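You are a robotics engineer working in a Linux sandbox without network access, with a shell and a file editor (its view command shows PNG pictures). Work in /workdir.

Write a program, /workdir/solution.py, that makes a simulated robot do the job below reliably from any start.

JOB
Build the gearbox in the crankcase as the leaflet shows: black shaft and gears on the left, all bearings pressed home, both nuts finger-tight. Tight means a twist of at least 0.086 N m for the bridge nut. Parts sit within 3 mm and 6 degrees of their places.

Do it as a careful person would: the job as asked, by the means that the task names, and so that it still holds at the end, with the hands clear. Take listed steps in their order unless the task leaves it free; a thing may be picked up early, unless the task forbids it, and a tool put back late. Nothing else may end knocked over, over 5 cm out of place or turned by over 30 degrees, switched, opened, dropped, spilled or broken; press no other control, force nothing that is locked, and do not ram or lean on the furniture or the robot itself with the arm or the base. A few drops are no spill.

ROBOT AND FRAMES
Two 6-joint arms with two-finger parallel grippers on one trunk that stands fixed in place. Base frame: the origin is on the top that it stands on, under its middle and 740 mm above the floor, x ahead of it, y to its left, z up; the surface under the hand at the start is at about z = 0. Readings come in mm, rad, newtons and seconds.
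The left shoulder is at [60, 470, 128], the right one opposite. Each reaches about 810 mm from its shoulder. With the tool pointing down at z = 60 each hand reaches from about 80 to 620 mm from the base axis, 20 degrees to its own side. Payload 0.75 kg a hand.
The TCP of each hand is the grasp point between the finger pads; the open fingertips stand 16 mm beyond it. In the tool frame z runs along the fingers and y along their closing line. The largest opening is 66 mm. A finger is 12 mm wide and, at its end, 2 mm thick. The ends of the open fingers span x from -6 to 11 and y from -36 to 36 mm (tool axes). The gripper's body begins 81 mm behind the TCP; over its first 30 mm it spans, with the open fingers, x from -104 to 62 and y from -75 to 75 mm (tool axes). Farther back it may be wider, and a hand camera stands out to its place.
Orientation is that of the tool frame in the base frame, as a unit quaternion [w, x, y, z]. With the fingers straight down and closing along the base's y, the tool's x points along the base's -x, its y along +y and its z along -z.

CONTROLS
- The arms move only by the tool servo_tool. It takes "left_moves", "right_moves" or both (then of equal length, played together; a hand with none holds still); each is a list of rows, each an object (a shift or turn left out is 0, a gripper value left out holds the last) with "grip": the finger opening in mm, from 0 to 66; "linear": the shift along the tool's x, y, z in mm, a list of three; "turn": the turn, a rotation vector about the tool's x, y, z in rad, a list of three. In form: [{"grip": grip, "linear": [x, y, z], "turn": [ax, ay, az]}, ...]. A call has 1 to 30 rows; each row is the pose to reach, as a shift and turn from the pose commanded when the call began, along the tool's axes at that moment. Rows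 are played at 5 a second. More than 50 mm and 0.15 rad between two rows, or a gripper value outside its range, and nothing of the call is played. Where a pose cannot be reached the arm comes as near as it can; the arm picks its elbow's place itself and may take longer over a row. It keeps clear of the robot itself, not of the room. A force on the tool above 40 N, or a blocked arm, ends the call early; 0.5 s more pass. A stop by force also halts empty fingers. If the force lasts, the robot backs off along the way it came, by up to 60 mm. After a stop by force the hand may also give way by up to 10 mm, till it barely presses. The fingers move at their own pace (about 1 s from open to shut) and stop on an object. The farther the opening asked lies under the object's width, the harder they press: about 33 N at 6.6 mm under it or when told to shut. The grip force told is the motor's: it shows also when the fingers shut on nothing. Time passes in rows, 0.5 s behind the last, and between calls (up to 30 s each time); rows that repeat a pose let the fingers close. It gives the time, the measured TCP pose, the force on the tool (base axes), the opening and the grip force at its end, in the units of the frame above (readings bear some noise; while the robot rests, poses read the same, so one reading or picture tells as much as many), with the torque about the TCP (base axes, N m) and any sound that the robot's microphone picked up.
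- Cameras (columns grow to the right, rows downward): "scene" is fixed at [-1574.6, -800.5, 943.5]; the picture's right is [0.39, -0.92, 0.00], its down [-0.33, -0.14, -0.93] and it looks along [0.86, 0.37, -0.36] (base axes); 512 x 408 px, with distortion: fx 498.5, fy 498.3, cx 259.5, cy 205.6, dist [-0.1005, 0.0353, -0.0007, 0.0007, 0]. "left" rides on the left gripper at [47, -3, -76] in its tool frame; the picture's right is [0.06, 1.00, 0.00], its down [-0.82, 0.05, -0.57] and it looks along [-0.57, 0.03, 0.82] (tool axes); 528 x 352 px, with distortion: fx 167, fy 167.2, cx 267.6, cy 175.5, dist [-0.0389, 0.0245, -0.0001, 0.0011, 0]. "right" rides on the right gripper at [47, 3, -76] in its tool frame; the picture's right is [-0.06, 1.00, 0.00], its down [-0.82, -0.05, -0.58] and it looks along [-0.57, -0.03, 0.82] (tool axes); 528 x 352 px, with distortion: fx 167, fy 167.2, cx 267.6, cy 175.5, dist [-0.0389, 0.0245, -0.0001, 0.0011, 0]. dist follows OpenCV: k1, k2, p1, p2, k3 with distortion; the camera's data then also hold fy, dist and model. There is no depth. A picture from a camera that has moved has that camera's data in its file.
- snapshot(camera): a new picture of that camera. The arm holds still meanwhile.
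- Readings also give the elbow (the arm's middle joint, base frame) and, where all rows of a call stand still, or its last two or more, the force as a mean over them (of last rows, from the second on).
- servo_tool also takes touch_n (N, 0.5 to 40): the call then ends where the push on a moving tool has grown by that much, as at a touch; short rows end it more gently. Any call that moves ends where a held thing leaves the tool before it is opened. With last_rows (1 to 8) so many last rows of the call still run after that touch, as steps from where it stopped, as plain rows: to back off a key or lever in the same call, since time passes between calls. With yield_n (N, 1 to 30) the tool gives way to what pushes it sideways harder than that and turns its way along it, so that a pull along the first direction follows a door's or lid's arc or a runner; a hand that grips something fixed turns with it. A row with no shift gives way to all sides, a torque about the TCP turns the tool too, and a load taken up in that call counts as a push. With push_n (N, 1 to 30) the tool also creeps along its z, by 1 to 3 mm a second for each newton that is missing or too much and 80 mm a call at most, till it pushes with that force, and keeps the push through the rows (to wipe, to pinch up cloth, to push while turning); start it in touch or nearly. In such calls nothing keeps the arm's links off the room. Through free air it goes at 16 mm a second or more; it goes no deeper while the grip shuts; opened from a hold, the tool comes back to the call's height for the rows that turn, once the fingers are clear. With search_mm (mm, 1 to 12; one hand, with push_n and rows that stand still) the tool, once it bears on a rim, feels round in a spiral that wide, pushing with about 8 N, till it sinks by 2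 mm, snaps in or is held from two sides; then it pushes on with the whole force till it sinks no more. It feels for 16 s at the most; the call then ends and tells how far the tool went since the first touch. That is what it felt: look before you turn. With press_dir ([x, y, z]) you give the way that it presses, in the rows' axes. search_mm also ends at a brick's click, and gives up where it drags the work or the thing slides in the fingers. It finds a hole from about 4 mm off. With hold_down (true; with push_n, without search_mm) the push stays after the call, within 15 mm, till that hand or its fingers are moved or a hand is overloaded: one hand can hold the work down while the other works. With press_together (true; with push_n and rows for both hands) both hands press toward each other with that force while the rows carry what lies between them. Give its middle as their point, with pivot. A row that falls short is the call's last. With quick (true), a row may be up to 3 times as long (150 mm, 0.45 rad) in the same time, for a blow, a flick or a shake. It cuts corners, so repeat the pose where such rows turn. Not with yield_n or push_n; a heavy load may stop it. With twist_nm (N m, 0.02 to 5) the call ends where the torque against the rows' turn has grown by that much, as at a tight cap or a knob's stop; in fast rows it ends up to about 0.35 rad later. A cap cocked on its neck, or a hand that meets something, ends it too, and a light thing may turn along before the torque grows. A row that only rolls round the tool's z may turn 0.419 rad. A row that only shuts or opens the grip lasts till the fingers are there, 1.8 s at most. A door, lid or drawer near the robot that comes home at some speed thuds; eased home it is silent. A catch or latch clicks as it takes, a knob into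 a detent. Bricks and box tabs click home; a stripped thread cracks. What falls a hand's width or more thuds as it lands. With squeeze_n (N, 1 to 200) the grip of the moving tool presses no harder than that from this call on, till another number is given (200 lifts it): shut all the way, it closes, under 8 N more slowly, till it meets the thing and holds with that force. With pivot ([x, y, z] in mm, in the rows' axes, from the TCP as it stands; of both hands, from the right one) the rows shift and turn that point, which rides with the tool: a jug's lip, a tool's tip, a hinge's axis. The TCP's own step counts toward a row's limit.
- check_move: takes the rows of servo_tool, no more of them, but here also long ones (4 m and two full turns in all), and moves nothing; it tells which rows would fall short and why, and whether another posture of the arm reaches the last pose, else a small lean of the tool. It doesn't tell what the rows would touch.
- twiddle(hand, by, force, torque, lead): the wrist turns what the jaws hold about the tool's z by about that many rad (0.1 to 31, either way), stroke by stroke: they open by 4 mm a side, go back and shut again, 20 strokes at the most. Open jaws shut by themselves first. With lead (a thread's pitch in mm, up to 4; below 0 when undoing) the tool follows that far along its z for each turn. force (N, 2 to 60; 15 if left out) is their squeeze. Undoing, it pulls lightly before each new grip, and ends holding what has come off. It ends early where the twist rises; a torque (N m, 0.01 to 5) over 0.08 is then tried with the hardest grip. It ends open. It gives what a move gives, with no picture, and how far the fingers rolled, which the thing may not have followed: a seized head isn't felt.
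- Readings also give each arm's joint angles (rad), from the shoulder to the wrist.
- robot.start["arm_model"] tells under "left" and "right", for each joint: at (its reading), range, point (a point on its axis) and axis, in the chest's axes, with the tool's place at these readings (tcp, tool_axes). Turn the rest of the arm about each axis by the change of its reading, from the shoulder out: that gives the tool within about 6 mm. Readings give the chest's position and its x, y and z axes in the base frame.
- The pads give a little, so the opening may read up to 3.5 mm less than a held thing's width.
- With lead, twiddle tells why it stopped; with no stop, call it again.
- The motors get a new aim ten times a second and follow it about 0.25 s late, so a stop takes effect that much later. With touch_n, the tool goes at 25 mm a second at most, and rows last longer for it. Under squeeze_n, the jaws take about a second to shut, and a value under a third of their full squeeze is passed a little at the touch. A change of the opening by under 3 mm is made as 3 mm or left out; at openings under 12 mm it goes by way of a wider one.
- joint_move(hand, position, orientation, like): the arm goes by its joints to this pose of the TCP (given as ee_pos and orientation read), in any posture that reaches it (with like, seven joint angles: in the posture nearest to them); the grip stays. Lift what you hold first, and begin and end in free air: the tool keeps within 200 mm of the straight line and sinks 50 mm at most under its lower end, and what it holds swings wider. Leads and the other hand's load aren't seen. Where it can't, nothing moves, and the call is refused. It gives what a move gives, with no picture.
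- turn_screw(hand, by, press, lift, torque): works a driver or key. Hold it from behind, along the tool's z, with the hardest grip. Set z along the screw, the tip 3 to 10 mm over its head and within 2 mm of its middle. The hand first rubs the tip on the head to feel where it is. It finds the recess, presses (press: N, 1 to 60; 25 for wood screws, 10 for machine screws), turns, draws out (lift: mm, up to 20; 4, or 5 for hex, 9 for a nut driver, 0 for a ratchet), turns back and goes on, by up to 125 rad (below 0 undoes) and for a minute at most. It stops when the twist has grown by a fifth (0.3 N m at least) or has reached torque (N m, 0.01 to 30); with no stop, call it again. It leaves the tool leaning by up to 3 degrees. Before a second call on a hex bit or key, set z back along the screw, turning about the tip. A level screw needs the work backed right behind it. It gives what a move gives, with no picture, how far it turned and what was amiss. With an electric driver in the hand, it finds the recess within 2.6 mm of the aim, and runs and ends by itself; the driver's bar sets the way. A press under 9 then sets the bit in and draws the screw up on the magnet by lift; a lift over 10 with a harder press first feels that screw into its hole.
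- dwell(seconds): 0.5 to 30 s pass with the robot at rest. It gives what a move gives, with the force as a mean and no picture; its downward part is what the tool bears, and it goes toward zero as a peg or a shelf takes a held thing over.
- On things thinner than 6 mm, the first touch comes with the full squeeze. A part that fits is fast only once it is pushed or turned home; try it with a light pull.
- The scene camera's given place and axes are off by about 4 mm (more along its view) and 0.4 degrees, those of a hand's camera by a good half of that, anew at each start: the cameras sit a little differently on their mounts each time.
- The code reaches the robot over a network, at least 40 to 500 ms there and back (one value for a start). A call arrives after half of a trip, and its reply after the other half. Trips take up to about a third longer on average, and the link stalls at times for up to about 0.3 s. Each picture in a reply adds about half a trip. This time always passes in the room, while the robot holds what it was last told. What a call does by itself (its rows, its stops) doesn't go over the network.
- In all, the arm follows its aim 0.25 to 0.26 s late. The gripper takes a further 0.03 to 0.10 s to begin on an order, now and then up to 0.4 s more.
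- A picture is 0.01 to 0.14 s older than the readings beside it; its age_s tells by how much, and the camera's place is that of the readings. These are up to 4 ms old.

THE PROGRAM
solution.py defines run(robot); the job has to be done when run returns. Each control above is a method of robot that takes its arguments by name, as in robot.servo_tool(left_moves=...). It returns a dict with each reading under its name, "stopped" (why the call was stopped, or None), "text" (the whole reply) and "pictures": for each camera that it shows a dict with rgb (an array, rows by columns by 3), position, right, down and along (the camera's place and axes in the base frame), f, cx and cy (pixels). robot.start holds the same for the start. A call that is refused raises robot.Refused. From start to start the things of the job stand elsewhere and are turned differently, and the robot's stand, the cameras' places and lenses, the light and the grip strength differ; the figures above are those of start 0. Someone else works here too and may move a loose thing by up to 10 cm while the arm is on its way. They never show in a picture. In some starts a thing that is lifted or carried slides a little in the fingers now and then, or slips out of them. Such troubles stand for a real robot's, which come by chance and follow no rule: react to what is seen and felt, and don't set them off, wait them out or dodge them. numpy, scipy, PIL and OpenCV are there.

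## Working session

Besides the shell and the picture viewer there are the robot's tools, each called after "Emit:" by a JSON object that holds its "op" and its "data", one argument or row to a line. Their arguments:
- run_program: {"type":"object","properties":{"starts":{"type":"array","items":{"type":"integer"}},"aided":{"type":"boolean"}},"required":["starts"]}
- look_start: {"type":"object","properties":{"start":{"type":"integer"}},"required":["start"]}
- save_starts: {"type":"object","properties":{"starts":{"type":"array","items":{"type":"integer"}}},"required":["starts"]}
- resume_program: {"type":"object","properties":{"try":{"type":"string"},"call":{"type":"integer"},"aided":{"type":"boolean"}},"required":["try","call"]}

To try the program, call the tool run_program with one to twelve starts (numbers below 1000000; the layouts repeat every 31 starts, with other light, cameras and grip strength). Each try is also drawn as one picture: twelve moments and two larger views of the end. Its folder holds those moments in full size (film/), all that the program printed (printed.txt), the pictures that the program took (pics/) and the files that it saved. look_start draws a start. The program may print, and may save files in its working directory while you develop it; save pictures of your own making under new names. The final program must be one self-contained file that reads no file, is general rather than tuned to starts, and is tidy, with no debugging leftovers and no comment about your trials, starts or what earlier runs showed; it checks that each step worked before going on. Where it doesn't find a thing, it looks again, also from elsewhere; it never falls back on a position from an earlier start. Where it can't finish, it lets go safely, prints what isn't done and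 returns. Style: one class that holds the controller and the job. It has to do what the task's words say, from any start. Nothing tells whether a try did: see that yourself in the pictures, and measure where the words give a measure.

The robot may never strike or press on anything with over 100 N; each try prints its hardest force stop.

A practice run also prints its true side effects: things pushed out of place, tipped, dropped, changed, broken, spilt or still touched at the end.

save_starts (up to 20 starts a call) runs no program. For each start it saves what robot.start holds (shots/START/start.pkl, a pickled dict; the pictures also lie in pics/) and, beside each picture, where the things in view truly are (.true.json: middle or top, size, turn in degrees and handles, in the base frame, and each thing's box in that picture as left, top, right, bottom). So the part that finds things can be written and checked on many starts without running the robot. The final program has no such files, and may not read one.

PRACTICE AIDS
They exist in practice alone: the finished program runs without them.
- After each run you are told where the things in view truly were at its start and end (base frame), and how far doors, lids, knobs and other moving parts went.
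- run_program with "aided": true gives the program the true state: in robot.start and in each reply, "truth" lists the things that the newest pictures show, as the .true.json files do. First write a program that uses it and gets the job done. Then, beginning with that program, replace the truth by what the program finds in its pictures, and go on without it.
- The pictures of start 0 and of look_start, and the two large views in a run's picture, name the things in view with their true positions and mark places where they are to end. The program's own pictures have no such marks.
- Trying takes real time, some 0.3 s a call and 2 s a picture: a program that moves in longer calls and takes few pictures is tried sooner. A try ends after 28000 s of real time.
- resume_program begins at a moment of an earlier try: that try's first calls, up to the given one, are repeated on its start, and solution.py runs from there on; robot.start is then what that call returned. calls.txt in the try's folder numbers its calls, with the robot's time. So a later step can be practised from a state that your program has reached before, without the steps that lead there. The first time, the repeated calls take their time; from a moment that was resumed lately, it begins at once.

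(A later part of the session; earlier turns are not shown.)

```bash
cd /workdir && cat src/52* src/55*
```

```text
    # Finding the parts.

    def sight_bench(self, view):
        """Puts up walls where the far side of the bench is hidden, as by the leaflet."""
        seen = in_sight(view, FAR_BENCH) & (np.linalg.norm(FAR_BENCH - view.camera[:3, 3], axis=2) < 500)
        self.far_bench += seen * (sample(view, tinted(view.colours, BENCH_TINT), FAR_BENCH) - .4)
        hidden = ndimage.binary_opening(self.far_bench <= 0, np.ones((4, 17)))
        fronts, self.walls = np.where(hidden.any(0), hidden.argmax(0), -9), []
        for run in np.split(np.arange(len(fronts)), np.flatnonzero(np.abs(np.diff(fronts)) > 3) + 1):
            if len(run) > 8 and fronts[run[0]] >= 0:
                x, y, _ = FAR_BENCH[fronts[run], run].T
                foot = pose((x.mean(), y.mean(), 0), turn(-Z * np.polyfit(y, x, 1)[0]) @ turn(Y * LEAFLET_LEAN))
                self.walls.append(solid(foot @ pose((22, 0, 310)), 5, 310, 55, np.ptp(y) + 5))

    def doubts(self, name, frame):
        """How often a part was thought to be in this place and was not."""
        return sum(dud == name and np.linalg.norm(middle(PARTS[name], frame) - place) < 10 for dud, place in self.duds)

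    def vacant(self, name, frame):
        """Whether a part could be in this place, which nothing else takes up."""
        return gaps_to(middle(PARTS[name], frame), self.solids(walls=False)) > 0 and not self.doubts(name, frame)

    def list_rings(self, view, names):
        """Enters those of these ringed parts that show in the view into the list; gives each with its pose as seen."""
        found = []
        for name, _, guess in rings_in(view, names, view.camera[:3, 3] * (1, 1, 0), min(300, 1.2 * view.camera[2, 3])):
            frame = measure(view, PARTS[name], [guess], FLAT)
            if frame is not None:
                alike = [thing for thing in self.loose(name) if np.linalg.norm(thing.frame[:3, 3] - frame[:3, 3]) < 25]
                if not alike and self.vacant(name, frame):
                    alike = [thing_of(name, frame)]
                    self.things += alike
                found += [(thing, frame) for thing in alike[:1]]
        return found

    def guesses(self, views, name, points):
        """Lists of (score, frame) for a part, the likelier ways for it to stand first, each with its spread."""
        kind = PARTS[name]
        if "shaft" in name:
            yield FLAT, [(.6, resting(kind, carry(board.frame, (x, 0, 0)) * (1, 1, 0) + BOARD_FOOT * Z))
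                         for board in self.loose("board") for x in (-BOARD_HOLE, BOARD_HOLE)]
        yield FLAT, shapes_in(views, kind, 0, points)
        if "shaft" in name:
            yield ASKEW, [shape for raised in (0, .25) for shape in shapes_in(views, kind, side_tilt(kind) - raised, points)]

    def list_shapes(self, views, name, points):
        """Enters the missing parts of that name into the list, if their silhouettes show on a grid of the bench.

        Gives the places where they show less clearly."""
        kind, fits = PARTS[name], []
        for spread, shapes in self.guesses(views, name, points):
            for score, frame in islice((shape for shape in distinct(kind, shapes) if self.vacant(name, shape[1])), 10):
                frame, share = agreement(views, kind, frame, spread)
                fits.append((share + score / 2, frame))
            fits.sort(key=lambda fit: -fit[0])
            for score, frame in fits:
                if score > kind.sure and self.missing(name) and self.vacant(name, frame):
                    self.things.append(thing_of(name, frame))
            if not self.missing(name):
                break
        return [middle(kind, frame) * (1, 1, 0) for _, frame in distinct(kind, fits) if self.vacant(name, frame)]

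    def loose(self, name):
        return [thing for thing in self.things if thing.name == name]

    def missing(self, name):
        return PARTS[name].count > sum(thing.name == name for thing in self.things + self.fitted)

    def forget(self, thing, dud=False):
        """Takes a thing off the list; the search for it will begin at its last place."""
        place = middle(PARTS[thing.name], thing.frame)
        self.things = [other for other in self.things if other is not thing]
        self.leads[thing.name] = [place * (1, 1, 0)]
        self.duds += [(thing.name, place)] * dud

    def look_at(self, point, swing=0.0, arms=None, height=155, lean=0.0, roll=0.0):
        """A view from over a point, from the side that swing chooses; None where no arm gets there."""
        for arm in arms or sorted(self.arms, key=lambda arm: np.linalg.norm(point - arm.shoulder)):
            x, y, _ = point - arm.shoulder
            for more, turned in ((0, 0), (.25, 0), (0, 1), (0, -1), (.5, 0), (.75, 0), (.5, -swing)):
                goal = tool_pose(point, np.arctan2(y, x), lean + more) @ pose(axes=turn(X * roll) @ turn(-Z * (swing + turned)))
                if self.travel(arm, goal @ pose(-Z * height / np.cos(lean + more)), grip=OPEN, room=10):
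                    return self.look(arm)
        return None

    def look_round(self, point, heights):
        """Slantwise views of a point from all sides, from the first of the heights that has room.

        The crankshaft's hole is left out of them, since it looks like a black part."""
        views, arms = [], sorted(self.arms, key=lambda arm: np.linalg.norm(point - arm.shoulder))
        for yaw in np.arange(-2.5, 2.6, 1.25):
            for height, arm, lean in product(heights, arms, (.4, .2, 0, -.25)):
                if self.travel(arm, tool_pose(point, yaw, lean) @ pose(-Z * height), grip=OPEN, room=12):
                    views.append(self.sight_site(arm))
                    views[-1].clear &= clear_of(views[-1], [carry(self.case, circle(16) * CRANK_HOLE + CRANK)])
                    break
        return views

    def strays(self, name, point, half, heights, guesses=()):
        """The likeliest poses of a part within half of a point, however it lies there, as (score, frame)."""
        kind, views, fits = PARTS[name], self.look_round(point, heights), []
        if len(views) > 1:
            found = strays_in(views, kind, point, half, self.solids(walls=False), posts_of(self.case))
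            for score, frame in [*guesses, *islice(distinct(kind, found), 10)]:
                frame, share = agreement(views, kind, frame, ANYHOW)
                fits.append((share + score / 2, righted(kind, frame)))
        known = np.array([middle(PARTS[thing.name], thing.frame) for thing in self.things + self.fitted])
        return [(score, frame) for score, frame in distinct(kind, fits)
                if self.doubts(name, frame) < 3 and np.linalg.norm(known - middle(kind, frame), axis=1).min() > 6]

    def examine(self, name, guess):
        """Looks closely at where a part seems to be; gives it as it lies, or None."""
        kind = PARTS[name]
        fits = self.strays(name, middle(kind, guess), 18, np.array([70, 110, 150]) + kind.height / 2, [(.7, guess)])
        if not fits or fits[0][0] < kind.sure:
            return None
        frame = fits[0][1]
        centre, foot = middle(kind, frame), lowest(kind, frame)
        propped = clearance(carry_balls(frame, balls_of(kind)), self.solids(walls=False)) < 4
        if foot < 3 and tilt_of(frame) < (.15 if propped else .7):
            return thing_of(name, resting(kind, centre * (1, 1, 0), heading(frame)))
        if np.linalg.norm((posts_of(self.case) - centre)[:, :2], axis=1).min() < 8:
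            return thing_of(name, frame, rise=max(20, 140 - foot))
        return thing_of(name, frame, rise=55, slant=True) if foot > 20 else thing_of(name, frame)

    def scan(self, name, points, swings):
        """Looks from over these points for parts on the bench. Once the work has begun, they may have toppled."""
        views = []
        for point, swing in product(points, swings):
            view = self.missing(name) and self.look_at(point, swing)
            if view:
                views.append(view)
                self.sight_bench(view)
                self.list_rings(view, list(filter(self.missing, RINGED)))
                known = len(self.things)
                if not PARTS[name].rings:
                    self.list_shapes(views[-6:], name, grid(point, 260, MAP_STEP))
                if self.fitted:
                    self.things, fresh = self.things[:known], self.things[known:]
                    self.things += [self.examine(name, thing.frame) or thing for thing in fresh]

    def hunt(self, name, points):
        """Looks round these points for parts that have fallen and lie anyhow."""
        for point in points:
            if self.missing(name):
                for score, frame in self.strays(name, point * (1, 1, 0) + RIM_Z * Z, 125, (140, 170))[:3]:
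                    if score > .55 and self.missing(name):
                        thing = self.examine(name, frame)
                        self.things += [thing] if thing else []
                        self.duds += [] if thing else [(name, middle(PARTS[name], frame))]

    def search(self, name):
        """Looks for the missing parts of that name, first where they are likely to be; tells whether all were found."""
        likely, crankcase = self.leads.get(name, []), carry(self.case, 45 * X)
        centre = likely[0] if self.fitted and likely else crankcase

        def bench(step):
            points = [point for point in grid((320, 0, 0), 680, step).reshape(-1, 3) if 70 < point[0] < 600]
            return sorted(points, key=lambda point: np.linalg.norm(point - centre))

        near = [point for point in likely if np.linalg.norm(point - crankcase) > 110] + [crankcase] * bool(likely)
        self.scan(name, likely, (.8, -.8, 2.2))
        self.hunt(name, near if self.fitted else [])
        self.scan(name, bench(170), (.8, -.8))
        self.hunt(name, ([] if self.fitted else near) + bench(225)[:2 if "shaft" in name else None])
        return not self.missing(name)

    def take_stock(self, views):
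        """Lists the parts without rings that show in these views of the whole bench."""
        for view in views:
            view.camera = true_camera(view.arm, view.angles)[0]
            self.sight_bench(view)
        bench = grid((350, 0, 0), 760, MAP_STEP)
        for name in SHAPED:
            self.leads[name] = self.list_shapes(views, name, bench[np.abs(bench[:, 0, 0] - 350) < 330])[:2]

    def explore(self):
        """Calibrates the arms and lists what lies on the bench."""
        self.take_stock([view for arm in self.arms for view in self.survey(arm)])

    # Choosing the arm and its grip.

    def best_grip(self, way, site, solids, width=None):
        """The cost and the yaw of the best way to hold a part at a site, and on its way out of there."""
        arm, kind, best = way.arm, PARTS[site.name], (np.inf, None)
        hand = hand_balls(width or opening(site))
        for yaw in np.arange(0, 2 * np.pi - .01, np.pi if kind.length or abs(site.frame[2, 2]) < .7 else np.pi / 12):
            goal, lift = grip_pose(kind, site.frame, yaw, way, site.floor)
            if (carry(goal, BODY[:, :3])[:, 2] - BODY[:, 3]).min() < 8:
                continue
            out = way_out(site, goal)
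            gap = clearance(np.vstack([carry_balls(shifted(goal, out * up), hand) for up in np.arange(0, site.rise, 15)]), solids)
            if site.slant and width is None:
                passing = [carry_balls(shifted(site.frame, out * up), balls_of(kind)) for up in np.arange(12, site.rise, 8)]
                gap = min(gap, clearance(np.vstack(passing), solids) + 3)
            cost = 20 / (gap + .5) + way.upright * np.arccos(min(1, -goal[2, 2])) ** 2 + .1 * lift ** 2 if gap > 0 else np.inf
            if cost < best[0]:
                low, high = (joint_angles(arm, shifted(goal, out * up)) for up in (0, site.rise - lift))
                if low is not None and high is not None:
                    best = min(best, (cost + strain(arm, high), yaw), key=lambda entry: entry[0])
        return best

    def fittings(self, step, leans):
        """The ways to put a part in its place, cheapest first."""
        solids, found = self.solids(), []
        for arm, lean in product(self.arms, leans):
            way = Record(arm=arm, lean=lean, depth=step.depth, upright=step.upright)
            cost, way.yaw = self.best_grip(way, step, solids)
            way.cost, way.upright = 2 * cost, 0
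            if way.yaw is not None:
                found.append(way)
        if not found:
            raise Failure(f"the place of the {step.name} is out of reach")
        return sorted(found, key=lambda way: way.cost)

    def best_pick(self, site, ways, solids):
        """Of the ways to fit a part, the one that is best with picking it up at that site: cost, yaw, way."""
        best = (np.inf, None, None)
        for way in ways:
            if way.cost < best[0]:
                cost, yaw = self.best_grip(way, site, solids)
                best = min(best, (cost + way.cost, yaw, way), key=lambda entry: entry[0])
        return best

    def free_spots(self, thing, tilt, giver, taker):
        """Poses on the bench with room for a thing at that tilt, those that suit both arms first."""
        kind, solids, found = PARTS[thing.name], self.solids(thing), []
        balls = balls_of(kind)
        for point in grid((270, 0, 0), 420, 30).reshape(-1, 3):
            reaches = [np.linalg.norm((point - arm.shoulder)[:2]) for arm in (giver, taker)]
            if 100 < point[0] < 450 and abs(point[1]) < 430 and 230 < min(reaches) and max(reaches) < 600:
                x, y, _ = point - giver.shoulder if toppled(thing) else taker.shoulder - point
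                for yaw in np.arctan2(y, x) + np.array([0, .5, -.5] if kind.length or tilt else [0]):
                    frame = resting(kind, point, yaw, tilt)
                    gap = clearance(carry_balls(frame, balls), solids)
                    if gap > 12:
                        found.append((max(max(reaches), 380) + 2500 / min(gap, 60), frame))
        return [frame for _, frame in sorted(found, key=lambda entry: entry[0])]

    def best_spot(self, thing, lift, ways):
        """Where to set down a thing that is held that way, to be fitted in one of these if any: cost, yaw, spot.

        A shaft is laid on its side where the grip allows it. A toppled part is turned a good way back and will fall the rest."""
        solids, best, tried = self.solids(thing), (np.inf, None, None), 0
        sideways = (ways or abs(lift.lean) >= SIDE_LEAN) if "shaft" in thing.name else thing.frame[2, 2] < -.6
        tilt = side_tilt(PARTS[thing.name]) if sideways else .55 * toppled(thing)
        for spot in self.free_spots(thing, tilt, lift.arm, (ways or [lift])[0].arm)[:60]:
            site = thing_of(thing.name, spot)
            cost, yaw = self.best_grip(lift, site, solids)
            if cost < best[0] - (ways[0].cost if ways else 0):
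                cost += self.best_pick(site, ways, solids)[0] if ways else 0
                best = min(best, (cost, yaw, spot), key=lambda entry: entry[0])
            tried += best[0] < np.inf
            if tried > 10:
                break
        return best

    def lifts(self, site, depth, width=None):
        """The ways to get at a site with either arm and at any lean, cheapest first, as (cost, yaw, way)."""
        ways = [Record(arm=arm, lean=lean, depth=depth, upright=3) for arm, lean in product(self.arms, LEANS)]
        picks = [(*self.best_grip(way, site, self.solids(site), width), way) for way in ways]
        return sorted((pick for pick in picks if pick[0] < np.inf), key=lambda pick: pick[0])

    def relay(self, thing, ways):
        """Brings a thing to a free spot from which it can be fitted in one of these ways, or at least to some spot."""
        for onward, (_, yaw, lift) in product((ways, []), self.lifts(thing, PARTS[thing.name].depth)):
            _, down, spot = self.best_spot(thing, lift, onward)
            if spot is not None:
                self.take(thing, lift, yaw)
                self.put_down(lift.arm, spot, down)
                return
        self.drag(thing)
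        raise Failure(f"the fingers could not get round the {thing.name}")

    def fetch(self, step):
        """Takes the step's part into the hand that is to fit it; gives the way to fit it."""
        if not self.search(step.name) and not self.loose(step.name):
            self.duds = []
            raise Failure(f"the {step.name} was not found", ATTEMPTS // 2)
        ways = self.fittings(step, step.leans)
        picks = [(*self.best_pick(thing, ways, self.solids(thing)), thing) for thing in self.loose(step.name)]
        cost, yaw, way, thing = min(picks, key=lambda pick: (lowest(PARTS[step.name], pick[3].frame) < 20, pick[0]))
        if toppled(thing):
            self.relay(thing, [])
            raise Failure(f"the {step.name} had to be turned over")
        if cost > ways[0].cost + step.relay:
            self.relay(thing, ways)
            cost, yaw, way = self.best_pick(thing, ways, self.solids(thing))
        if way is None:
            raise Failure(f"the {step.name} lies awkwardly")
        self.take(thing, way, yaw)
        return way
```

```bash
cd /workdir && cat src/60* src/65* src/70*
```

```text
    # Picking up and carrying.

    def tool(self, arm):
        return true_tool(arm, arm.angles)

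    def withdraw(self, arm, rise, way=Z, **options):
        self.steer(arm, shifted(self.tool(arm), way * rise), stride=12, **options)

    def take(self, thing, way, yaw):
        """Picks up a thing that is about where the list has it."""
        arm, kind = way.arm, PARTS[thing.name]
        depth, goal = kind.radius if lies(thing.frame) else way.depth, grip_pose(kind, thing.frame, yaw, way)[0]
        out, rise = way_out(thing, goal), max(thing.rise, depth + 15)
        if not self.travel(arm, shifted(goal, out * rise), grip=opening(thing)):
            raise Failure(f"the way to the {thing.name} is blocked")
        frame = measure(self.look(arm), kind, [shifted(thing.frame, shift) for shift in (0 * Z, *circle(6) * 4)], FLAT)
        if frame is not None:
            thing.frame, goal = frame, grip_pose(kind, frame, yaw, way, thing.floor)[0]
        elif not (thing.slant or toppled(thing)):
            self.forget(thing, dud=True)
            raise Failure(f"the {thing.name} is not where it was")
        for height in (*np.arange(depth + 8, thing.rise - 15, 15)[:0:-1], depth + 8, *np.linspace(depth + 2, 0, 2 + int(depth / 15))):
            lag = self.lower(arm, shifted(goal, (out - Z) * height), height)
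        for tolerance in (.8, 1.5, 1.5):
            lag = self.lower(arm, goal, 0) if abs(lag[2]) > tolerance else lag
        self.play(arm, [], grip=0, rest=3, squeeze_n=200)
        if -4.5 < arm.width - kind.width < 1.5 + 3 * toppled(thing):
            arm.load, arm.way, arm.held = thing, way, invert(self.tool(arm)) @ thing.frame
            arm.held[1, 3] = arm.midline
            self.withdraw(arm, thing.rise, out, **{"touch_n": 20} if thing.slant else {})
            if not thing.slant or self.tool(arm)[2, 3] > goal[2, 3] + thing.rise - 15:
                thing.floor, thing.rise, thing.slant = None, HOVER, False
                return
            self.steer(arm, goal, stride=12)
            self.unload(arm)
        self.play(arm, [], grip=opening(thing), rest=2)
        self.withdraw(arm, rise, out)
        self.forget(thing, dud=True)
        raise Failure(f"the {thing.name} could not be picked up")

    def drag(self, thing):
        """Draws a thing towards the open, with the shut fingertips pressed on it."""
        kind, solids = PARTS[thing.name], self.solids(thing)
        centre, foot = middle(kind, thing.frame), lowest(kind, thing.frame)
        around = solids[solids[:, 14] - solids[:, 11] > foot + 3]
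        shift = max(circle(16) * 25, key=lambda shift: gaps_to(centre + np.outer((.2, .5, 1), shift), around).sum())
        site = thing_of(thing.name, pose(centre + Z * (centre[2] - foot)), rise=55, slant=True)
        self.forget(thing, dud=True)
        for _, yaw, way in self.lifts(site, 0, SHUT)[:1]:
            arm, goal = way.arm, grip_pose(kind, site.frame, yaw, way)[0]
            out = way_out(site, goal)
            if self.travel(arm, shifted(goal, out * site.rise), grip=SHUT):
                arm.fix = pose()
                self.lower(arm, shifted(goal, (out - Z) * 30), 30)
                self.lower(arm, shifted(goal, (out - Z) * 8), 8)
                self.sink(arm, goal, (2, -2, -5, -8))
                self.shift(arm, shifted(self.tool(arm), shift), force=-4 * Z, stride=5, touch_n=15)
                self.withdraw(arm, site.rise, out)

    def carrying(self, arm, frame, yaw):
        """The tool's pose, about at this yaw to the frame, that holds its load in the frame's place."""
        axis = DOWN @ arm.held[:3, 2]
        tool = pose(axes=turn(Z * yaw) @ turn(unit(np.cross(axis, Z) + 1e-9) * np.arccos(min(1, axis[2]))) @ DOWN)
        if PARTS[arm.load.name].length:
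            tool = pose(axes=turn(-Z * wrap(heading(tool @ arm.held), np.pi))) @ tool
        return frame @ shifted(tool, -(tool @ arm.held)[:3, 3])

    def measure_load(self, arm, view):
        """Notes how the load sits in the fingers, where it may have swivelled or slid; tells whether it was seen."""
        kind, tool = PARTS[arm.load.name], view.camera @ invert(true_mount(arm))
        pads = tool @ pose((kind.pad, 0, TIP))
        frames = [shifted(pads @ pose(axes=turn(Y * swivel)) @ invert(pads) @ tool @ arm.held, -Z * slide)
                  for slide in (0, 4, 8) for swivel in (0, .25, -.25)]
        frame = measure(view, kind, frames, SHAFT_IN_HAND if "shaft" in arm.load.name else IN_HAND, pads)
        if frame is not None:
            arm.held = invert(tool) @ frame
            if kind.rings:
                arm.midline = (arm.midline + arm.held[1, 3]) / 2
        return frame is not None

    def bring(self, arm, frame, rise, yaw):
        """Carries the load to that height over the frame's place, looks at it, and gives the tool's goal."""
        if not self.travel(arm, self.carrying(arm, shifted(frame, Z * rise), yaw)):
            raise Failure(f"the way of the {arm.load.name} is blocked")
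        self.measure_load(arm, self.sight_site(arm))
        return self.carrying(arm, frame, yaw)

    def unload(self, arm):
        thing = arm.load
        thing.frame, arm.load, arm.tip = self.tool(arm) @ arm.held, None, TIP * Z
        return thing

    def let_go(self, arm, spare):
        """Opens the fingers by that much more than their load's width; gives the thing."""
        thing = self.unload(arm)
        self.play(arm, [], grip=min(OPEN, PARTS[thing.name].width + spare), rest=2)
        return thing

    def lose(self, arm):
        """After a slip: gives up the load. What the fingers have caught again is first lowered till it rests."""
        thing = self.unload(arm)
        self.forget(thing)
        if arm.width > 3:
            arm.fix, tool = pose(), self.tool(arm)
            sunk = self.sink(arm, tool, -np.arange(3, min(40, tip_height(tool, arm.width)), 3))
            self.play(arm, [], grip=opening(thing), rest=2)
            self.withdraw(arm, 30 - sunk)
        return thing

    def put_down(self, arm, frame, yaw):
        """Sets the load down on the bench."""
        goal = self.bring(arm, frame, HOVER, yaw)
        arm.fix = pose()
        self.sink(arm, goal, (6, max(-.5, 1 - tip_height(goal, arm.width))))
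        thing = self.let_go(arm, 12)
        thing.frame = shifted(frame, (thing.frame - frame)[:3, 3] * (1, 1, 0))
        self.withdraw(arm, HOVER)
        if tilt_of(frame) > .1 and "shaft" not in thing.name:
            self.forget(thing)

    def sight_site(self, arm):
        """Looks at the bolt holes from where the hand is, and notes the move that puts the arm's model right."""
        view = self.look(arm)
        rays, believed = track_bolt_holes(view, self.case, 4), view.camera
        if len(rays) >= 2:
            view.camera, _ = refine_camera(view, np.array(list(rays.values())), bolt_holes(self.case)[list(rays)],
                                           [1] * 3 + [.003] * 3)
        arm.fix = believed @ invert(view.camera)
        return view

    def sink(self, arm, goal, heights, turning=()):
        """Comes down through these heights over the goal till something is in the way; gives the height reached.

        At the heights for turning, the hand turns to and fro, so that splines find each other."""
        height = lag = 0
        for height in heights:
            for _ in range(3):
                lag = self.lower(arm, arm.fix @ goal, height)[2]
                if lag < LAG or arm.force[2] > BEARING:
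                    break
            if height in turning:
                before = self.tool(arm)[2, 3]
                self.roll(arm, .6, -.6, 0, pace=.11)
                lag += self.tool(arm)[2, 3] - before
            if lag > LAG:
                break
        return height + lag

    def push(self, arm, goal, force):
        """Presses straight down at the goal, slowly harder till something snaps, and lifts off."""
        goal = arm.fix @ goal
        self.lower(arm, goal, 6, 1.5)
        angles = self.reach(arm, goal)
        tool, axes, points = chain(arm, angles)
        load = -twists(axes, points, carry(tool, arm.tip))[2] / STIFFNESS
        start = arm.command + angles - arm.angles
        for level in np.arange(0, force - 1, 5):
            stopped = self.play(arm, [start + load * (level + more) for more in (2.5, 5)], rest=2)
            if stopped or self.snapped:
                break
        self.shift(arm, shifted(goal, 10 * Z), via=[] if stopped else [start], stride=10)

    # Fitting the parts.

    def insert(self, way, step):
        """Lowers the load into its place. On a rim it tries again a little aside, on teeth a little turned.

        A load that has swivelled far in the fingers needs a new grip."""
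        arm, kind, height = way.arm, PARTS[step.name], step.rise
        self.bring(arm, step.frame, step.rise, way.yaw)
        splines, first = SPLINES if step.name == "sprocket" else [], arm.held
        for x, y in np.multiply(PROBES, step.probe):
            centred = self.carrying(arm, step.frame, way.yaw)
            goal = shifted(centred, (x * np.cross(centred[:3, 1], Z) + y * centred[:3, 1]) * (1, 1, 0))
            arm.tip = carry(arm.held, -Z * kind.height)
            release = max(step.release, (step.floor or 0) + .4 - tip_height(goal, kind.width))
            heights = np.r_[np.arange(step.entry + 12, height, 13)[::-1], step.entry + np.array([7, 2.5, -.5])]
            heights = np.r_[heights, splines if len(splines) else (step.entry - 3, step.entry - 6)]
            heights = np.r_[heights, [height for height in (42, 33, 24, 15, 11.5, 9, 5) if height < heights[-1] - 2]]
            heights = np.r_[heights[heights > release + 1.5], release]
            height = self.sink(arm, goal, heights, splines)
            if np.hypot(x, y) > 2 and release + step.slack < height < step.entry - 1.5:
                goal, height = centred, self.sink(arm, centred, np.r_[height, heights[heights < height]])
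            for twist in TWISTS:
                if not release + step.slack < height < step.mesh:
                    break
                self.withdraw(arm, 3)
                turned = step.frame @ pose(axes=turn(Z * twist)) @ invert(step.frame) @ goal
                height = self.sink(arm, turned, heights[heights < height + 2])
            if height < release + step.slack and self.sits_level(arm):
                return
            rise = max(6, step.entry + 15 - height)
            self.withdraw(arm, rise)
            self.measure_load(arm, self.sight_site(arm))
            height += rise
            if tilt_of(invert(first) @ arm.held) > (.07 if step.floor else .25):
                break
        self.withdraw(arm, max(0, step.rise - height))
        raise Failure(f"the {step.name} does not go in")

    def sits_level(self, arm):
        """Whether the load is still level; one that has met something off its middle swivels between the fingers."""
        kind = PARTS[arm.load.name]
        if not (kind.rings or kind.length) or not self.measure_load(arm, self.sight_site(arm)):
            return True
        return tilt_of(self.tool(arm) @ arm.held) < (.035 if kind.length else .17)

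    def inspect(self, arm, step):
        """The pose of the step's part against its place, if it shows on its axis there or has stuck somewhat higher."""
        level = [shifted(step.frame, Z * up) for up in np.arange(0, min(step.entry, 45) + 3, 4)]
        frame, share = best_fit([self.sight_site(arm)], PARTS[step.name], level, ASKEW if step.floor else ON_AXIS)
        return offset_of(step, frame) if share > PARTS[step.name].proof else None

    def check(self, step):
        """The same, once two views from different sides agree on it. Shafts are looked at slantwise."""
        offsets, height = [], max(step.rise + 10, 165 - step.frame[2, 3])
        for swing in (.9, -.9, 0, 2.0, -2.0):
            view = self.look_at(step.frame[:3, 3], swing, height=height, lean=.35 * ("shaft" in step.name))
            offset = view and self.inspect(view.arm, step)
            if offset is not None:
                if any(abs(offset[2, 3] - other[2, 3]) < 3 for other in offsets):
                    return offset
                offsets.append(offset)
        return None

    def review(self, arm, step):
        """The same for a part that the hand has just left; one view will do if it shows the part home."""
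        offset = None if "shaft" in step.name else self.inspect(arm, step)
        if offset is None or not (PARTS[step.name].rings or offset[2, 3] < 1.5):
            offset = self.check(step)
        if offset is None:
            raise Failure(f"the {step.name} does not show in its place")
        return offset

    def press(self, step, offset, force):
        """Presses a part down with both fingertips; a tilted one with one of them on its high side. Gives its new offset."""
        kind, way = PARTS[step.name], self.fittings(step, [0])[0]
        arm, yaw = way.arm, way.yaw
        if tilt_of(offset) > .08 and not kind.length:
            yaw += wrap(np.arctan2(offset[1, 2], offset[0, 2]) + np.pi / 2 - yaw, np.pi)
        goal = grip_pose(kind, shifted(step.frame, Z * max(offset[2, 3], 0)), yaw, Record(depth=0, lean=0))[0]
        if self.travel(arm, shifted(goal, Z * 25), grip=SHUT if "shaft" in step.name else np.clip(kind.width - 10, 18, 26)):
            self.sight_site(arm)
            self.push(arm, goal, force)
            self.withdraw(arm, 15)
        return self.review(arm, step)

    def tighten(self, step, offset):
        """Runs a nut down its stud, stroke by stroke, till it withstands the torque twice running. Gives its new offset."""
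        kind, way, stops = PARTS[step.name], self.fittings(step, [0])[0], 0
        arm, top, goal = way.arm, np.clip(offset[2, 3], 0, 8), grip_pose(kind, step.frame, way.yaw, way)[0]
        goal = goal @ pose(axes=turn(-Z * (STROKE / 2 + arm.sense * self.reach(arm, goal)[5])))
        if not self.travel(arm, shifted(goal, Z * (top + 25)), grip=opening(step)):
            raise Failure("the way to the nut is blocked")
        self.sight_site(arm)
        self.lower(arm, arm.fix @ goal, top + 14, top + 7, top + 2)
        for _ in range(14):
            start, seated = arm.command[5], top < .1
            for _ in range(4):
                if np.linalg.norm(self.lower(arm, arm.fix @ goal, top)) < 1.3:
                    break
            self.play(arm, [], grip=0, rest=3, squeeze_n=200 if seated else 20)
            if arm.width < kind.width - 4:
                break
            stopped = self.roll(arm, 2.5, pace=.1, twist_nm=TORQUE) if seated else self.roll(arm, STROKE, twist_nm=TORQUE / 2)
            stops = stops + 1 if stopped and "torque" in stopped and seated else 0
            top = 0 if stopped else max(0, top - STROKE * PITCH / 2 / np.pi)
            self.play(arm, [], grip=opening(step), rest=2)
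            if stops == 2:
                break
            self.roll(arm, (start - arm.command[5]) * arm.sense)
        self.play(arm, [], grip=opening(step), rest=2)
        self.withdraw(arm, 25)
        if stops < 2:
            raise Failure("the nut does not tighten")
        return self.review(arm, step)

    def set_in(self, step):
        """Fetches the step's part, puts it in and lets go. Gives its offset."""
        step.begun = False
        way = self.fetch(step)
        arm, step.begun, self.snapped = way.arm, True, False
        self.insert(way, step)
        self.forget(self.let_go(arm, 4 if step.floor else 7))
        self.withdraw(arm, max(step.depth + 15, step.rise - PARTS[step.name].height))
        return self.review(arm, step)

    def trace(self, step):
        """Finds out where the step's part has got to; gives its offset if that is its place or the way into it."""
        offset = self.check(step)
        if offset is None:
            self.search(step.name)
            for thing in self.loose(step.name):
                if offset_of(step, thing.frame) is not None:
                    self.forget(thing)
                    return offset_of(step, thing.frame)
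        return offset

    def fit(self, step):
        """Does one step of the leaflet, or what is left of it, and checks it."""
        offset = self.trace(step) if step.begun and self.missing(step.name) else None
        if offset is None:
            offset = self.set_in(step)
        if offset[2, 3] > step.stuck or tilt_of(offset) > step.askew:
            self.things.append(thing_of(step.name, step.frame @ offset, step.floor, max(20, step.rise - offset[2, 3])))
            raise Failure(f"the {step.name} has stuck on its way in")
        if step.name == "nut":
            offset = self.tighten(step, offset)
        elif step.floor:
            for force in (35, 45):
                offset = offset if self.snapped else self.press(step, offset, force)
            if not self.snapped:
                raise Failure(f"the {step.name} does not snap home")
        elif offset[2, 3] > 1.5 or tilt_of(offset) > .08:
            offset = self.press(step, offset, 15)
        if offset[2, 3] > 3.5:
            raise Failure(f"the {step.name} is not in its place")
        self.fitted.append(thing_of(step.name, step.frame))

    # The job.

    def recover(self):
        """After a step that failed: sets down what a hand still holds."""
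        for arm in self.arms:
            if arm.load:
                _, yaw, spot = self.best_spot(arm.load, arm.way, [])
                if spot is None:
                    self.lose(arm)
                else:
                    self.put_down(arm, spot, yaw)

    def clear_fallen(self, step):
        """Lays a shaft that lies on its side where it is easy to take, since it may hide or pin another part."""
        for thing in self.loose(step.name):
            if lies(thing.frame):
                place = thing.frame[:3, 3] * (1, 1, 0)
                self.relay(thing, self.fittings(step, step.leans))
                view = self.look_at(place)
                if view:
                    self.list_rings(view, list(filter(self.missing, RINGED)))

    def attempt(self, action, *arguments):
        """Tries an action again and again, with empty hands; tells whether it worked."""
        used = 0
        while used < ATTEMPTS:
            try:
                self.recover()
                action(*arguments)
                return True
            except (Failure, self.robot.Refused) as failure:
                used += getattr(failure, "weight", 1)
                print(f"Trouble: {failure}.")
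        return False

    def lay_out(self, steps):
        """Makes sure that every part is on the list before the first one is fitted."""
        for step in steps:
            step.frame = self.case @ step.place
        for step in steps:
            if "shaft" in step.name:
                self.search(step.name)
                self.attempt(self.clear_fallen, step)
        for name in dict.fromkeys(step.name for step in steps):
            self.search(name)

    def retire(self):
        for arm in self.arms:
            self.park(arm)

    def run(self):
        steps = leaflet_steps()
        if self.attempt(self.explore) and self.attempt(self.lay_out, steps):
            while steps and self.attempt(self.fit, steps[0]):
                steps.pop(0)
        self.attempt(self.retire)
        print(f"Not fitted: {', '.join(step.name for step in steps)}." if steps else "The gearbox is built.")


def run(robot):
    Gearbox(robot).run()
```

```bash
cd /workdir && cat lg.sh; ls runs/058_start99; cat runs/058_start99/log.txt | cut -c1-200 | head -90
```

```text
#!/bin/bash
# lg.sh RUN lo hi : compact log between call numbers
awk -v lo=$2 -v hi=$3 '$1+0>=lo && $1+0<=hi' runs/$1/log.txt | grep -vE "STATE|look_at" | sed -E 's/ t=[0-9]+ +/ /; s/\.0([],)])/\1/g; s/ +/ /g; s/\[ /[/g; s/ \]/]/g; s/; the commanded pose is now the measured one//; s/array//g' | cut -c1-${4:-170}
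calls.txt
film
film.png
log.txt
pics
printed.txt
solution.py
state_0089.pkl
state_0284.pkl
texts.txt
views
89 t=221 EXPLORED cpu 77 case [271.7 -50.7   0. ] missing ['sprocket', 'nut']
     red silver gear [ 377.5 -216.6    6. ] tilt 0 yaw 0
     red black gear [181.6 144.3   6. ] tilt 0 yaw 0
     blue black gear [151.1 -76.    6. ] tilt 0 yaw -0
     large bearing [232.3  84.9   5. ] tilt 0 yaw 0
     yellow silver gear [ 273.8 -243.8    6. ] tilt 0 yaw 0
     large bearing [256.6 237.3   4.5] tilt 0 yaw 0
     yellow black gear [132.8 321.7   6. ] tilt 0 yaw 0
     small bearing [337.6 388.1   4. ] tilt 0 yaw -0
     small bearing [408.6 268.3   4. ] tilt 0 yaw 0
     white gear [ 194.9 -329.5    6.5] tilt 1 yaw -0
     blue silver gear [ 211.6 -423.6    6. ] tilt 0 yaw -0
     board [424.7 174.7   8. ] tilt 0 yaw 102
     bridge [ 381.7 -447.3    5. ] tilt 0 yaw 92
     main shaft [333.9 129.7  41.5] tilt 0 yaw 0
     output shaft [432.2 141.2  56. ] tilt 0 yaw 0
     spacer [515.1 344.7   4. ] tilt 0 yaw 0
     spacer [156.9 254.9   4. ] tilt 0 yaw -0
     nut [ 259.7 -313.7    5. ] tilt 0 yaw -0
89 STATE ('clear_fallen', 'output shaft', -21) t=221
89 t=221 BEGIN clear_fallen output shaft -21
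89 t=221 OK clear_fallen output shaft -21 cpu 0 
89 STATE ('clear_fallen', 'main shaft', 21) t=221
89 t=221 BEGIN clear_fallen main shaft 21
89 t=221 OK clear_fallen main shaft 21 cpu 0 
89 t=221   scan nut 2
91 t=256   look_at [ 590.3 -532.7    0. ] right
93 t=260   look_at [ 590.3 -532.7    0. ] right
96 t=268   look_at [ 590.3 -532.7    0. ] right
98 t=274   look_at [ 595.6 -478.3    0. ] right
100 t=279   look_at [ 595.6 -478.3    0. ] right
100 t=279   look_at [ 595.6 -478.3    0. ] None
100 t=279   scan nut 27
103 t=288   look_at [320.   0.   0.] left
105 t=292   look_at [320.   0.   0.] left
108 t=302   look_at [ 320. -170.    0.] right
110 t=306   look_at [ 320. -170.    0.] right
113 t=313   look_at [150.   0.   0.] left
115 t=318   look_at [150.   0.   0.] left
117 t=324   look_at [490.   0.   0.] left
119 t=328   look_at [490.   0.   0.] left
122 t=337   look_at [ 150. -170.    0.] right
124 t=342   look_at [ 150. -170.    0.] right
126 t=345   look_at [ 490. -170.    0.] right
128 t=350   look_at [ 490. -170.    0.] right
131 t=356   look_at [320. 170.   0.] left
133 t=361   look_at [320. 170.   0.] left
135 t=364   look_at [150. 170.   0.] left
137 t=369   look_at [150. 170.   0.] left
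139 t=374   look_at [490. 170.   0.] left
141 t=379   look_at [490. 170.   0.] left
144 t=387   look_at [ 320. -340.    0.] right
146 t=392   look_at [ 320. -340.    0.] right
148 t=397   look_at [ 150. -340.    0.] right
150 t=401   look_at [ 150. -340.    0.] right
152 t=405   look_at [ 490. -340.    0.] right
154 t=410   look_at [ 490. -340.    0.] right
157 t=416   look_at [320. 340.   0.] left
159 t=420   look_at [320. 340.   0.] left
161 t=424   look_at [150. 340.   0.] left
163 t=428   look_at [150. 340.   0.] left
165 t=433   look_at [490. 340.   0.] left
167 t=438   look_at [490. 340.   0.] left
170 t=444   look_at [ 320. -510.    0.] right
172 t=448   look_at [ 320. -510.    0.] right
172 t=448   look_at [ 150. -510.    0.] None
172 t=448   look_at [ 150. -510.    0.] None
174 t=454   look_at [ 490. -510.    0.] right
176 t=459   look_at [ 490. -510.    0.] right
179 t=467   look_at [320. 510.   0.] left
181 t=471   look_at [320. 510.   0.] left
181 t=471   look_at [150. 510.   0.] None
181 t=471   look_at [150. 510.   0.] None
183 t=475   look_at [490. 510.   0.] left
185 t=480   look_at [490. 510.   0.] left
188 t=487   look_at [ 320. -680.    0.] right
190 t=491   look_at [ 320. -680.    0.] right
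192 t=495   look_at [ 150. -680.    0.] right
194 t=499   look_at [ 150. -680.    0.] right
196 t=505   look_at [ 490. -680.    0.] right
198 t=511   look_at [ 490. -680.    0.] right
201 t=520   look_at [320. 680.   0.] left
203 t=524   look_at [320. 680.   0.] left
205 t=529   look_at [150. 680.   0.] left
207 t=534   look_at [150. 680.   0.] left
209 t=538   look_at [490. 680.   0.] left
211 t=543   look_at [490. 680.   0.] left
211 t=543   strays 211 nut [ 590.3 -532.7   45.4] 125 cpu 0  TRUE []
211 t=543   strays 211 nut [ 595.6 -478.3   45.4] 125 cpu 0  TRUE []
224 t=578   strays 211 nut [316.7 -50.7  45.4] 125 cpu 40 0.60  [343.4 -77.2  24.9] tilt 93 yaw 105 ; 0.48  [342.2 -78.   25.2] tilt 93 yaw -82 ; 0.43  [341.4 -79.1  29.1] tilt 23 yaw 38 TRUE []
```

```bash
cd /workdir && cat inj2.py; cat inj.py; cat dev.py; cat devrun.py; cat solution.py; cat mk.py
```

```text
"""dev only: lets parts fall out of the moving hand on their way over the crankcase."""
from dev import *
class Inj(Dev):
    armed=None; plan=None; extra=0; stop_after=None
    def call(s,control,**k):
        if s.armed and control=='servo_tool':
            arm=s.armed; key=arm.side+'_moves'
            if key in k and arm.load:
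                rows=k[key]; base=chain(arm,arm.command)[0]; fix=s.tool(arm)@invert(chain(arm,arm.angles)[0])
                P=np.array([carry(fix@base,r.get('linear',[0,0,0])) for r in rows]); d=np.linalg.norm((P-s.aim)[:,:2],axis=1)
                ok=np.flatnonzero(d<s.dist)
                if len(ok) and len(rows)>1:
                    s.armed=None; i=max(0,int(ok[0])-1); w=float(min(66,arm.width+8)); part=[dict(r,grip=w) for r in rows[i:i+3]]
                    k[key]=rows[:i][-21:]+part+[dict(part[-1])]+[dict(part[-1],grip=0.)]*4
                    name=arm.load.name; Dev.call(s,control,**k); s.L('INJECTED',name,'at',P[i]-s.case[:3,3]); return 'lost'
        return Dev.call(s,control,**k)
    def insert(s,way,step):
        if s.plan is None:
            s.rng=np.random.default_rng(int(os.getcwd().split('start')[-1]))
            s.plan=[('output shaft',-21)]+[(st.name,round(st.place[1,3])) for st in s.rng.choice([t for t in leaflet_steps() if t.name!='output shaft'],s.extra,replace=False)]; s.L('PLAN',s.plan)
        key=(step.name,round(step.place[1,3]))
        if key in s.plan:
            s.plan.remove(key); s.armed=way.arm; s.aim=step.frame[:3,3]; s.dist=s.rng.choice([15,35,55,75])
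        try: Dev.insert(s,way,step)
        finally: s.armed=None
    def attempt(s,action,*a):
        ok=Dev.attempt(s,action,*a)
        if action.__name__=='fit' and a[0].name==s.stop_after: raise SystemExit('stop')
        return ok
class Collect(Inj):
    def trace(s,step):
        if step.name!='output shaft': return Inj.trace(s,step)
        save(s,'drop'); pairs=[]
        for old in s.case_views:
            if s.travel(old.arm,true_tool(old.arm,old.angles),grip=OPEN,room=10):
                v=s.look(old.arm); pairs.append((old,v))
        slim=lambda v: type(v)(**dict(v.__dict__,rgb=v.rgb.astype(np.uint8),colours=None))
        pickle.dump(([(slim(a),slim(b)) for a,b in pairs],s.case,s.robot.truth),open('pairs.pkl','wb')); s.L('PAIRS',len(pairs),truth(s,step.name))
        raise SystemExit('collected')
"""dev only: whole job with a few parts dropped on their way over the crankcase."""
from dev import *
class Inj(Dev):
    armed=None; count=4; cap=4500; plan=None
    def call(s,control,**k):
        if s.armed and control=='servo_tool':
            arm=s.armed; key=arm.side+'_moves'
            if key in k and arm.load:
                rows=k[key]; base=chain(arm,arm.command)[0]; fix=s.tool(arm)@invert(chain(arm,arm.angles)[0])
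                P=np.array([carry(fix@base,r.get('linear',[0,0,0])) for r in rows]); d=np.linalg.norm((P-s.aim)[:,:2],axis=1)
                ok=np.flatnonzero(d<s.dist)
                if len(ok) and len(rows)>1:
                    s.armed=None; i=int(ok[0]); w=float(min(66,arm.width+7))
                    k[key]=rows[:i+1][-22:]+[dict(rows[i],grip=w)]*3+[dict(rows[i],grip=0.)]*4
                    name=arm.load.name; Dev.call(s,control,**k); s.L('INJECTED',name,'at',P[i]-s.case[:3,3]); return 'lost'
        return Dev.call(s,control,**k)
    def insert(s,way,step):
        if s.plan is None:
            s.rng=np.random.default_rng(int(os.getcwd().split('start')[-1])); s.plan=[(st.name,round(st.place[1,3])) for st in s.rng.choice(leaflet_steps(),s.count,replace=False)]; s.L('PLAN',s.plan)
        key=(step.name,round(step.place[1,3]))
        if key in s.plan:
            s.plan.remove(key); s.armed=way.arm; s.aim=step.frame[:3,3]; s.dist=s.rng.choice([15,45,70,100])
        try: Dev.insert(s,way,step)
        finally: s.armed=None
"""dev wrapper for whole runs: logs, keeps views, saves a state before each attempt; can resume."""
import sys,glob,traceback
from devrun import *
from gearbox import *
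import gearbox
np.set_printoptions(precision=1)
TN={'large bearing':'large bearing','small bearing':'small bearing','spacer':'brass spacer','white gear':'white ringed silver gear','sprocket':'front sprocket','nut':'bridge nut','bridge':'bearing bridge','main shaft':'main shaft','output shaft':'output shaft','board':'board'}
for c in('red','yellow','blue'):
    for b in('silver','black'): TN[f'{c} {b} gear']=f'{c} ringed {b} gear'
def truth(job,name): return [(t['centre'],t.get('tilt'),t.get('yaw')) for t in (job.robot.truth or []) if TN[name] in t['name']]
def fdesc(name,f): return '%s %s tilt %.0f yaw %.0f'%(name,middle(PARTS[name],f).round(1),np.degrees(np.arccos(min(1,f[2,2]))),np.degrees(np.arctan2(f[1,2],f[0,2]) if lies(f) else heading(f)))
class Dev(Gearbox):
    verbose=False; resumed=False
    cap=2500
    def call(s,*a,**k):
        if s.robot.t>s.cap: raise SystemExit('time cap')
        return Gearbox.call(s,*a,**k)
    def L(s,*a): log(s.robot.n,'t=%.0f'%s.robot.t,*a)
    def explore(s):
        if s.resumed: return
        t=time.process_time(); Gearbox.explore(s); s.L('EXPLORED cpu %.0f'%(time.process_time()-t),'case',s.case[:3,3],'missing',[k for k in PARTS if s.missing(k)])
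        for t in s.things: log('    ',fdesc(t.name,t.frame))
    def lay_out(s,steps):
        if s.resumed:
            for step in steps: step.frame=s.case@step.place
        else: Gearbox.lay_out(s,steps)
    def attempt(s,action,*a):
        if action.__name__ not in('fit','clear_fallen'): return Gearbox.attempt(s,action,*a)
        step=a[0]; key=(action.__name__,step.name,round(step.place[1,3]))
        s.__dict__.setdefault('done_keys',[])
        if key in s.done_keys: return True
        def logged(step):
            t=time.process_time(); s.L('BEGIN',*key)
            try: action(step)
            except Failure as f: s.L('FAILURE',f,truth(s,step.name)); raise
            s.L('OK',*key,'cpu %.0f'%(time.process_time()-t),truth(s,step.name) if key[0]=='fit' else '')
        save(s,str(key)); ok=Gearbox.attempt(s,logged,step)
        if ok: s.done_keys.append(key)
        return ok
    def strays(s,name,point,half,*a,**k):
        n=s.robot.n; t=time.process_time(); r=Gearbox.strays(s,name,point,half,*a,**k)
        s.L('  strays',n,name,point,half,'cpu %.0f'%(time.process_time()-t),' ; '.join('%.2f %s'%(sc,fdesc(name,f)[len(name):]) for sc,f in r[:3]),'TRUE',truth(s,name)); return r
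    def scan(s,name,points,swings):
        if s.missing(name): s.L('  scan',name,len(points))
        Gearbox.scan(s,name,points,swings)
    def take(s,thing,way,yaw):
        s.L('take',way.arm.side,fdesc(thing.name,thing.frame),'grip yaw %.2f lean %.2f'%(wrap(yaw),way.lean)); Gearbox.take(s,thing,way,yaw); s.L('  width %.1f'%way.arm.width)
    def put_down(s,arm,frame,yaw):
        s.L('put_down',arm.side,fdesc(arm.load.name,frame)); Gearbox.put_down(s,arm,frame,yaw)
    def measure_load(s,a,v):
        old=a.held; ok=Gearbox.measure_load(s,a,v); h=a.held
        s.L('  held',*((h[:3,3]-old[:3,3],np.degrees(turn_vector(h[:3,:3]@old[:3,:3].T))) if ok else ('NOT SEEN',)),'mid',middle(PARTS[a.load.name],invert(a.fix)@s.tool(a)@h)-s.case[:3,3],truth(s,a.load.name)); return ok
    def sink(s,arm,goal,heights,*a):
        h=Gearbox.sink(s,arm,goal,heights,*a); s.L('  sink to %.1f of %.1f'%(h,heights[-1] if len(heights) else 0),arm.force,carry(s.tool(arm),arm.tip)[:2]-carry(arm.fix@goal,arm.tip)[:2]); return h
    def push(s,arm,goal,force):
        Gearbox.push(s,arm,goal,force); s.L('  push',arm.side,force,'snapped',s.snapped)
    def roll(s,arm,angle,*a,**k):
        a0=arm.angles[5]; r=Gearbox.roll(s,arm,angle,*a,**k); s.L('  roll %.2f got %.2f'%(angle,(arm.angles[5]-a0)*arm.sense),k,'w %.1f'%arm.width,'F',arm.force,'tq',s.reply[arm.side+'_torque'],s.tool(arm)[:3,3]-s.case[:3,3],truth(s,'nut')); return r
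    def inspect(s,arm,step,*a,**k):
        f=Gearbox.inspect(s,arm,step,*a,**k); s.L('  inspect',None if f is None else (f[:3,3],'tilt %.0f'%np.degrees(tilt_of(f))));return f
    def look_at(s,point,*a,**k):
        v=Gearbox.look_at(s,point,*a,**k); hasattr(s,'done_keys') and s.L('  look_at',point,v and v.arm.side); return v
    def travel(s,arm,goal,*a,**k):
        ok=Gearbox.travel(s,arm,goal,*a,**k)
        if not ok and 'room' not in k: s.L('  travel FAILED',arm.side,goal[:3,3],arm.force)
        return ok
def go(robot,state=None,cls=Dev,**attrs):
    if state: job=load(cls,robot,'/workdir/runs/'+state); job.resumed=True; [setattr(a,'sense',np.sign(a.axes[5]@a.tool[:3,2])) for a in job.arms]
    else: job=cls(Proxy(robot))
    job.__dict__.update(attrs); keep_views(job)
    try: job.run()
    except (Exception,SystemExit): log(traceback.format_exc()); print(traceback.format_exc()[-600:])
    job.L('END'); save(job,'end'); return job
"""dev wrapper: logs every call, pickles state for resume."""
import numpy as np, pickle, time, os, json, traceback
np.set_printoptions(linewidth=200,suppress=True,precision=2)
LOG=open('log.txt','w')
def log(*a): print(*a,file=LOG,flush=True)
class Proxy:
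    def __init__(s,robot,n=0): s._r=robot; s.start=robot.start; s.Refused=robot.Refused; s.n=n; s.texts=open('texts.txt','w'); s.t=0; s.truth=robot.start.get('truth')
    def __getattr__(s,name):
        f=getattr(s._r,name)
        def g(**kw):
            s.n+=1
            try: r=f(**kw)
            except s.Refused as e:
                log(s.n,'REFUSED',name,e); raise
            s.t=r.get('t',s.t)
            if r.get('truth'): s.truth=r['truth']
            print('###',s.n,name,{k:(len(v) if k.endswith('moves') else v) for k,v in kw.items()},'\n',r['text'],file=s.texts,flush=True)
            if r.get('stopped'): log(s.n,'STOPPED',name,r['stopped'])
            return r
        return g
def save(job,tag=''):
    d={k:v for k,v in job.__dict__.items() if k not in('robot','reply')}
    d['case_views']=[type(v)(**dict(v.__dict__,rgb=v.rgb.astype(np.uint8) if 'output' in tag or tag=='drop' else None,colours=None,clear=None)) for v in job.case_views]
    pickle.dump((job.robot.n,d),open(f'state_{job.robot.n:04d}.pkl','wb')); log(job.robot.n,'STATE',tag,'t=%.0f'%job.robot.t)
def load(cls,robot,path):
    n,d=pickle.load(open(path,'rb')); job=cls.__new__(cls); job.__dict__.update(d); job.robot=Proxy(robot,n)
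    for v in job.__dict__.setdefault('case_views',[]): v.rgb=None if v.rgb is None else v.rgb.astype(np.float32)
    return job
def keep_views(job):
    """store every view (small) for offline work"""
    os.makedirs('views',exist_ok=True); cls=type(job); look=cls.look
    def look2(s,arm):
        v=look(s,arm)
        pickle.dump(dict(n=s.robot.n,side=arm.side,angles=v.angles,camera=v.camera,lens=v.lens,rgb=v.rgb.astype(np.uint8),width=arm.width,arm=arm,others=[a.angles for a in s.arms],case=s.case,screens=v.screens,truth=s.robot.truth),open(f'views/{s.robot.n:04d}.pkl','wb'))
        return v
    cls.look=look2
import sys
sys.path.insert(0,'/workdir')
from inj2 import *
def run(robot): go(robot,cls=Collect,cap=800,stop_after='output shaft')
"""solution.py = the program plus the logging wrapper, in one file"""
import sys
g=open('gearbox.py').read(); r=open('devrun.py').read(); d=open('dev.py').read()
for x in ('from devrun import *\n','from gearbox import *\n','import gearbox\n'): d=d.replace(x,'')
open('solution.py','w').write(g+'\n\n'+r+'\n'+d+'\ndef run(robot): go(robot,cap=%s)\n'%(sys.argv[1] if len(sys.argv)>1 else 2800))
```

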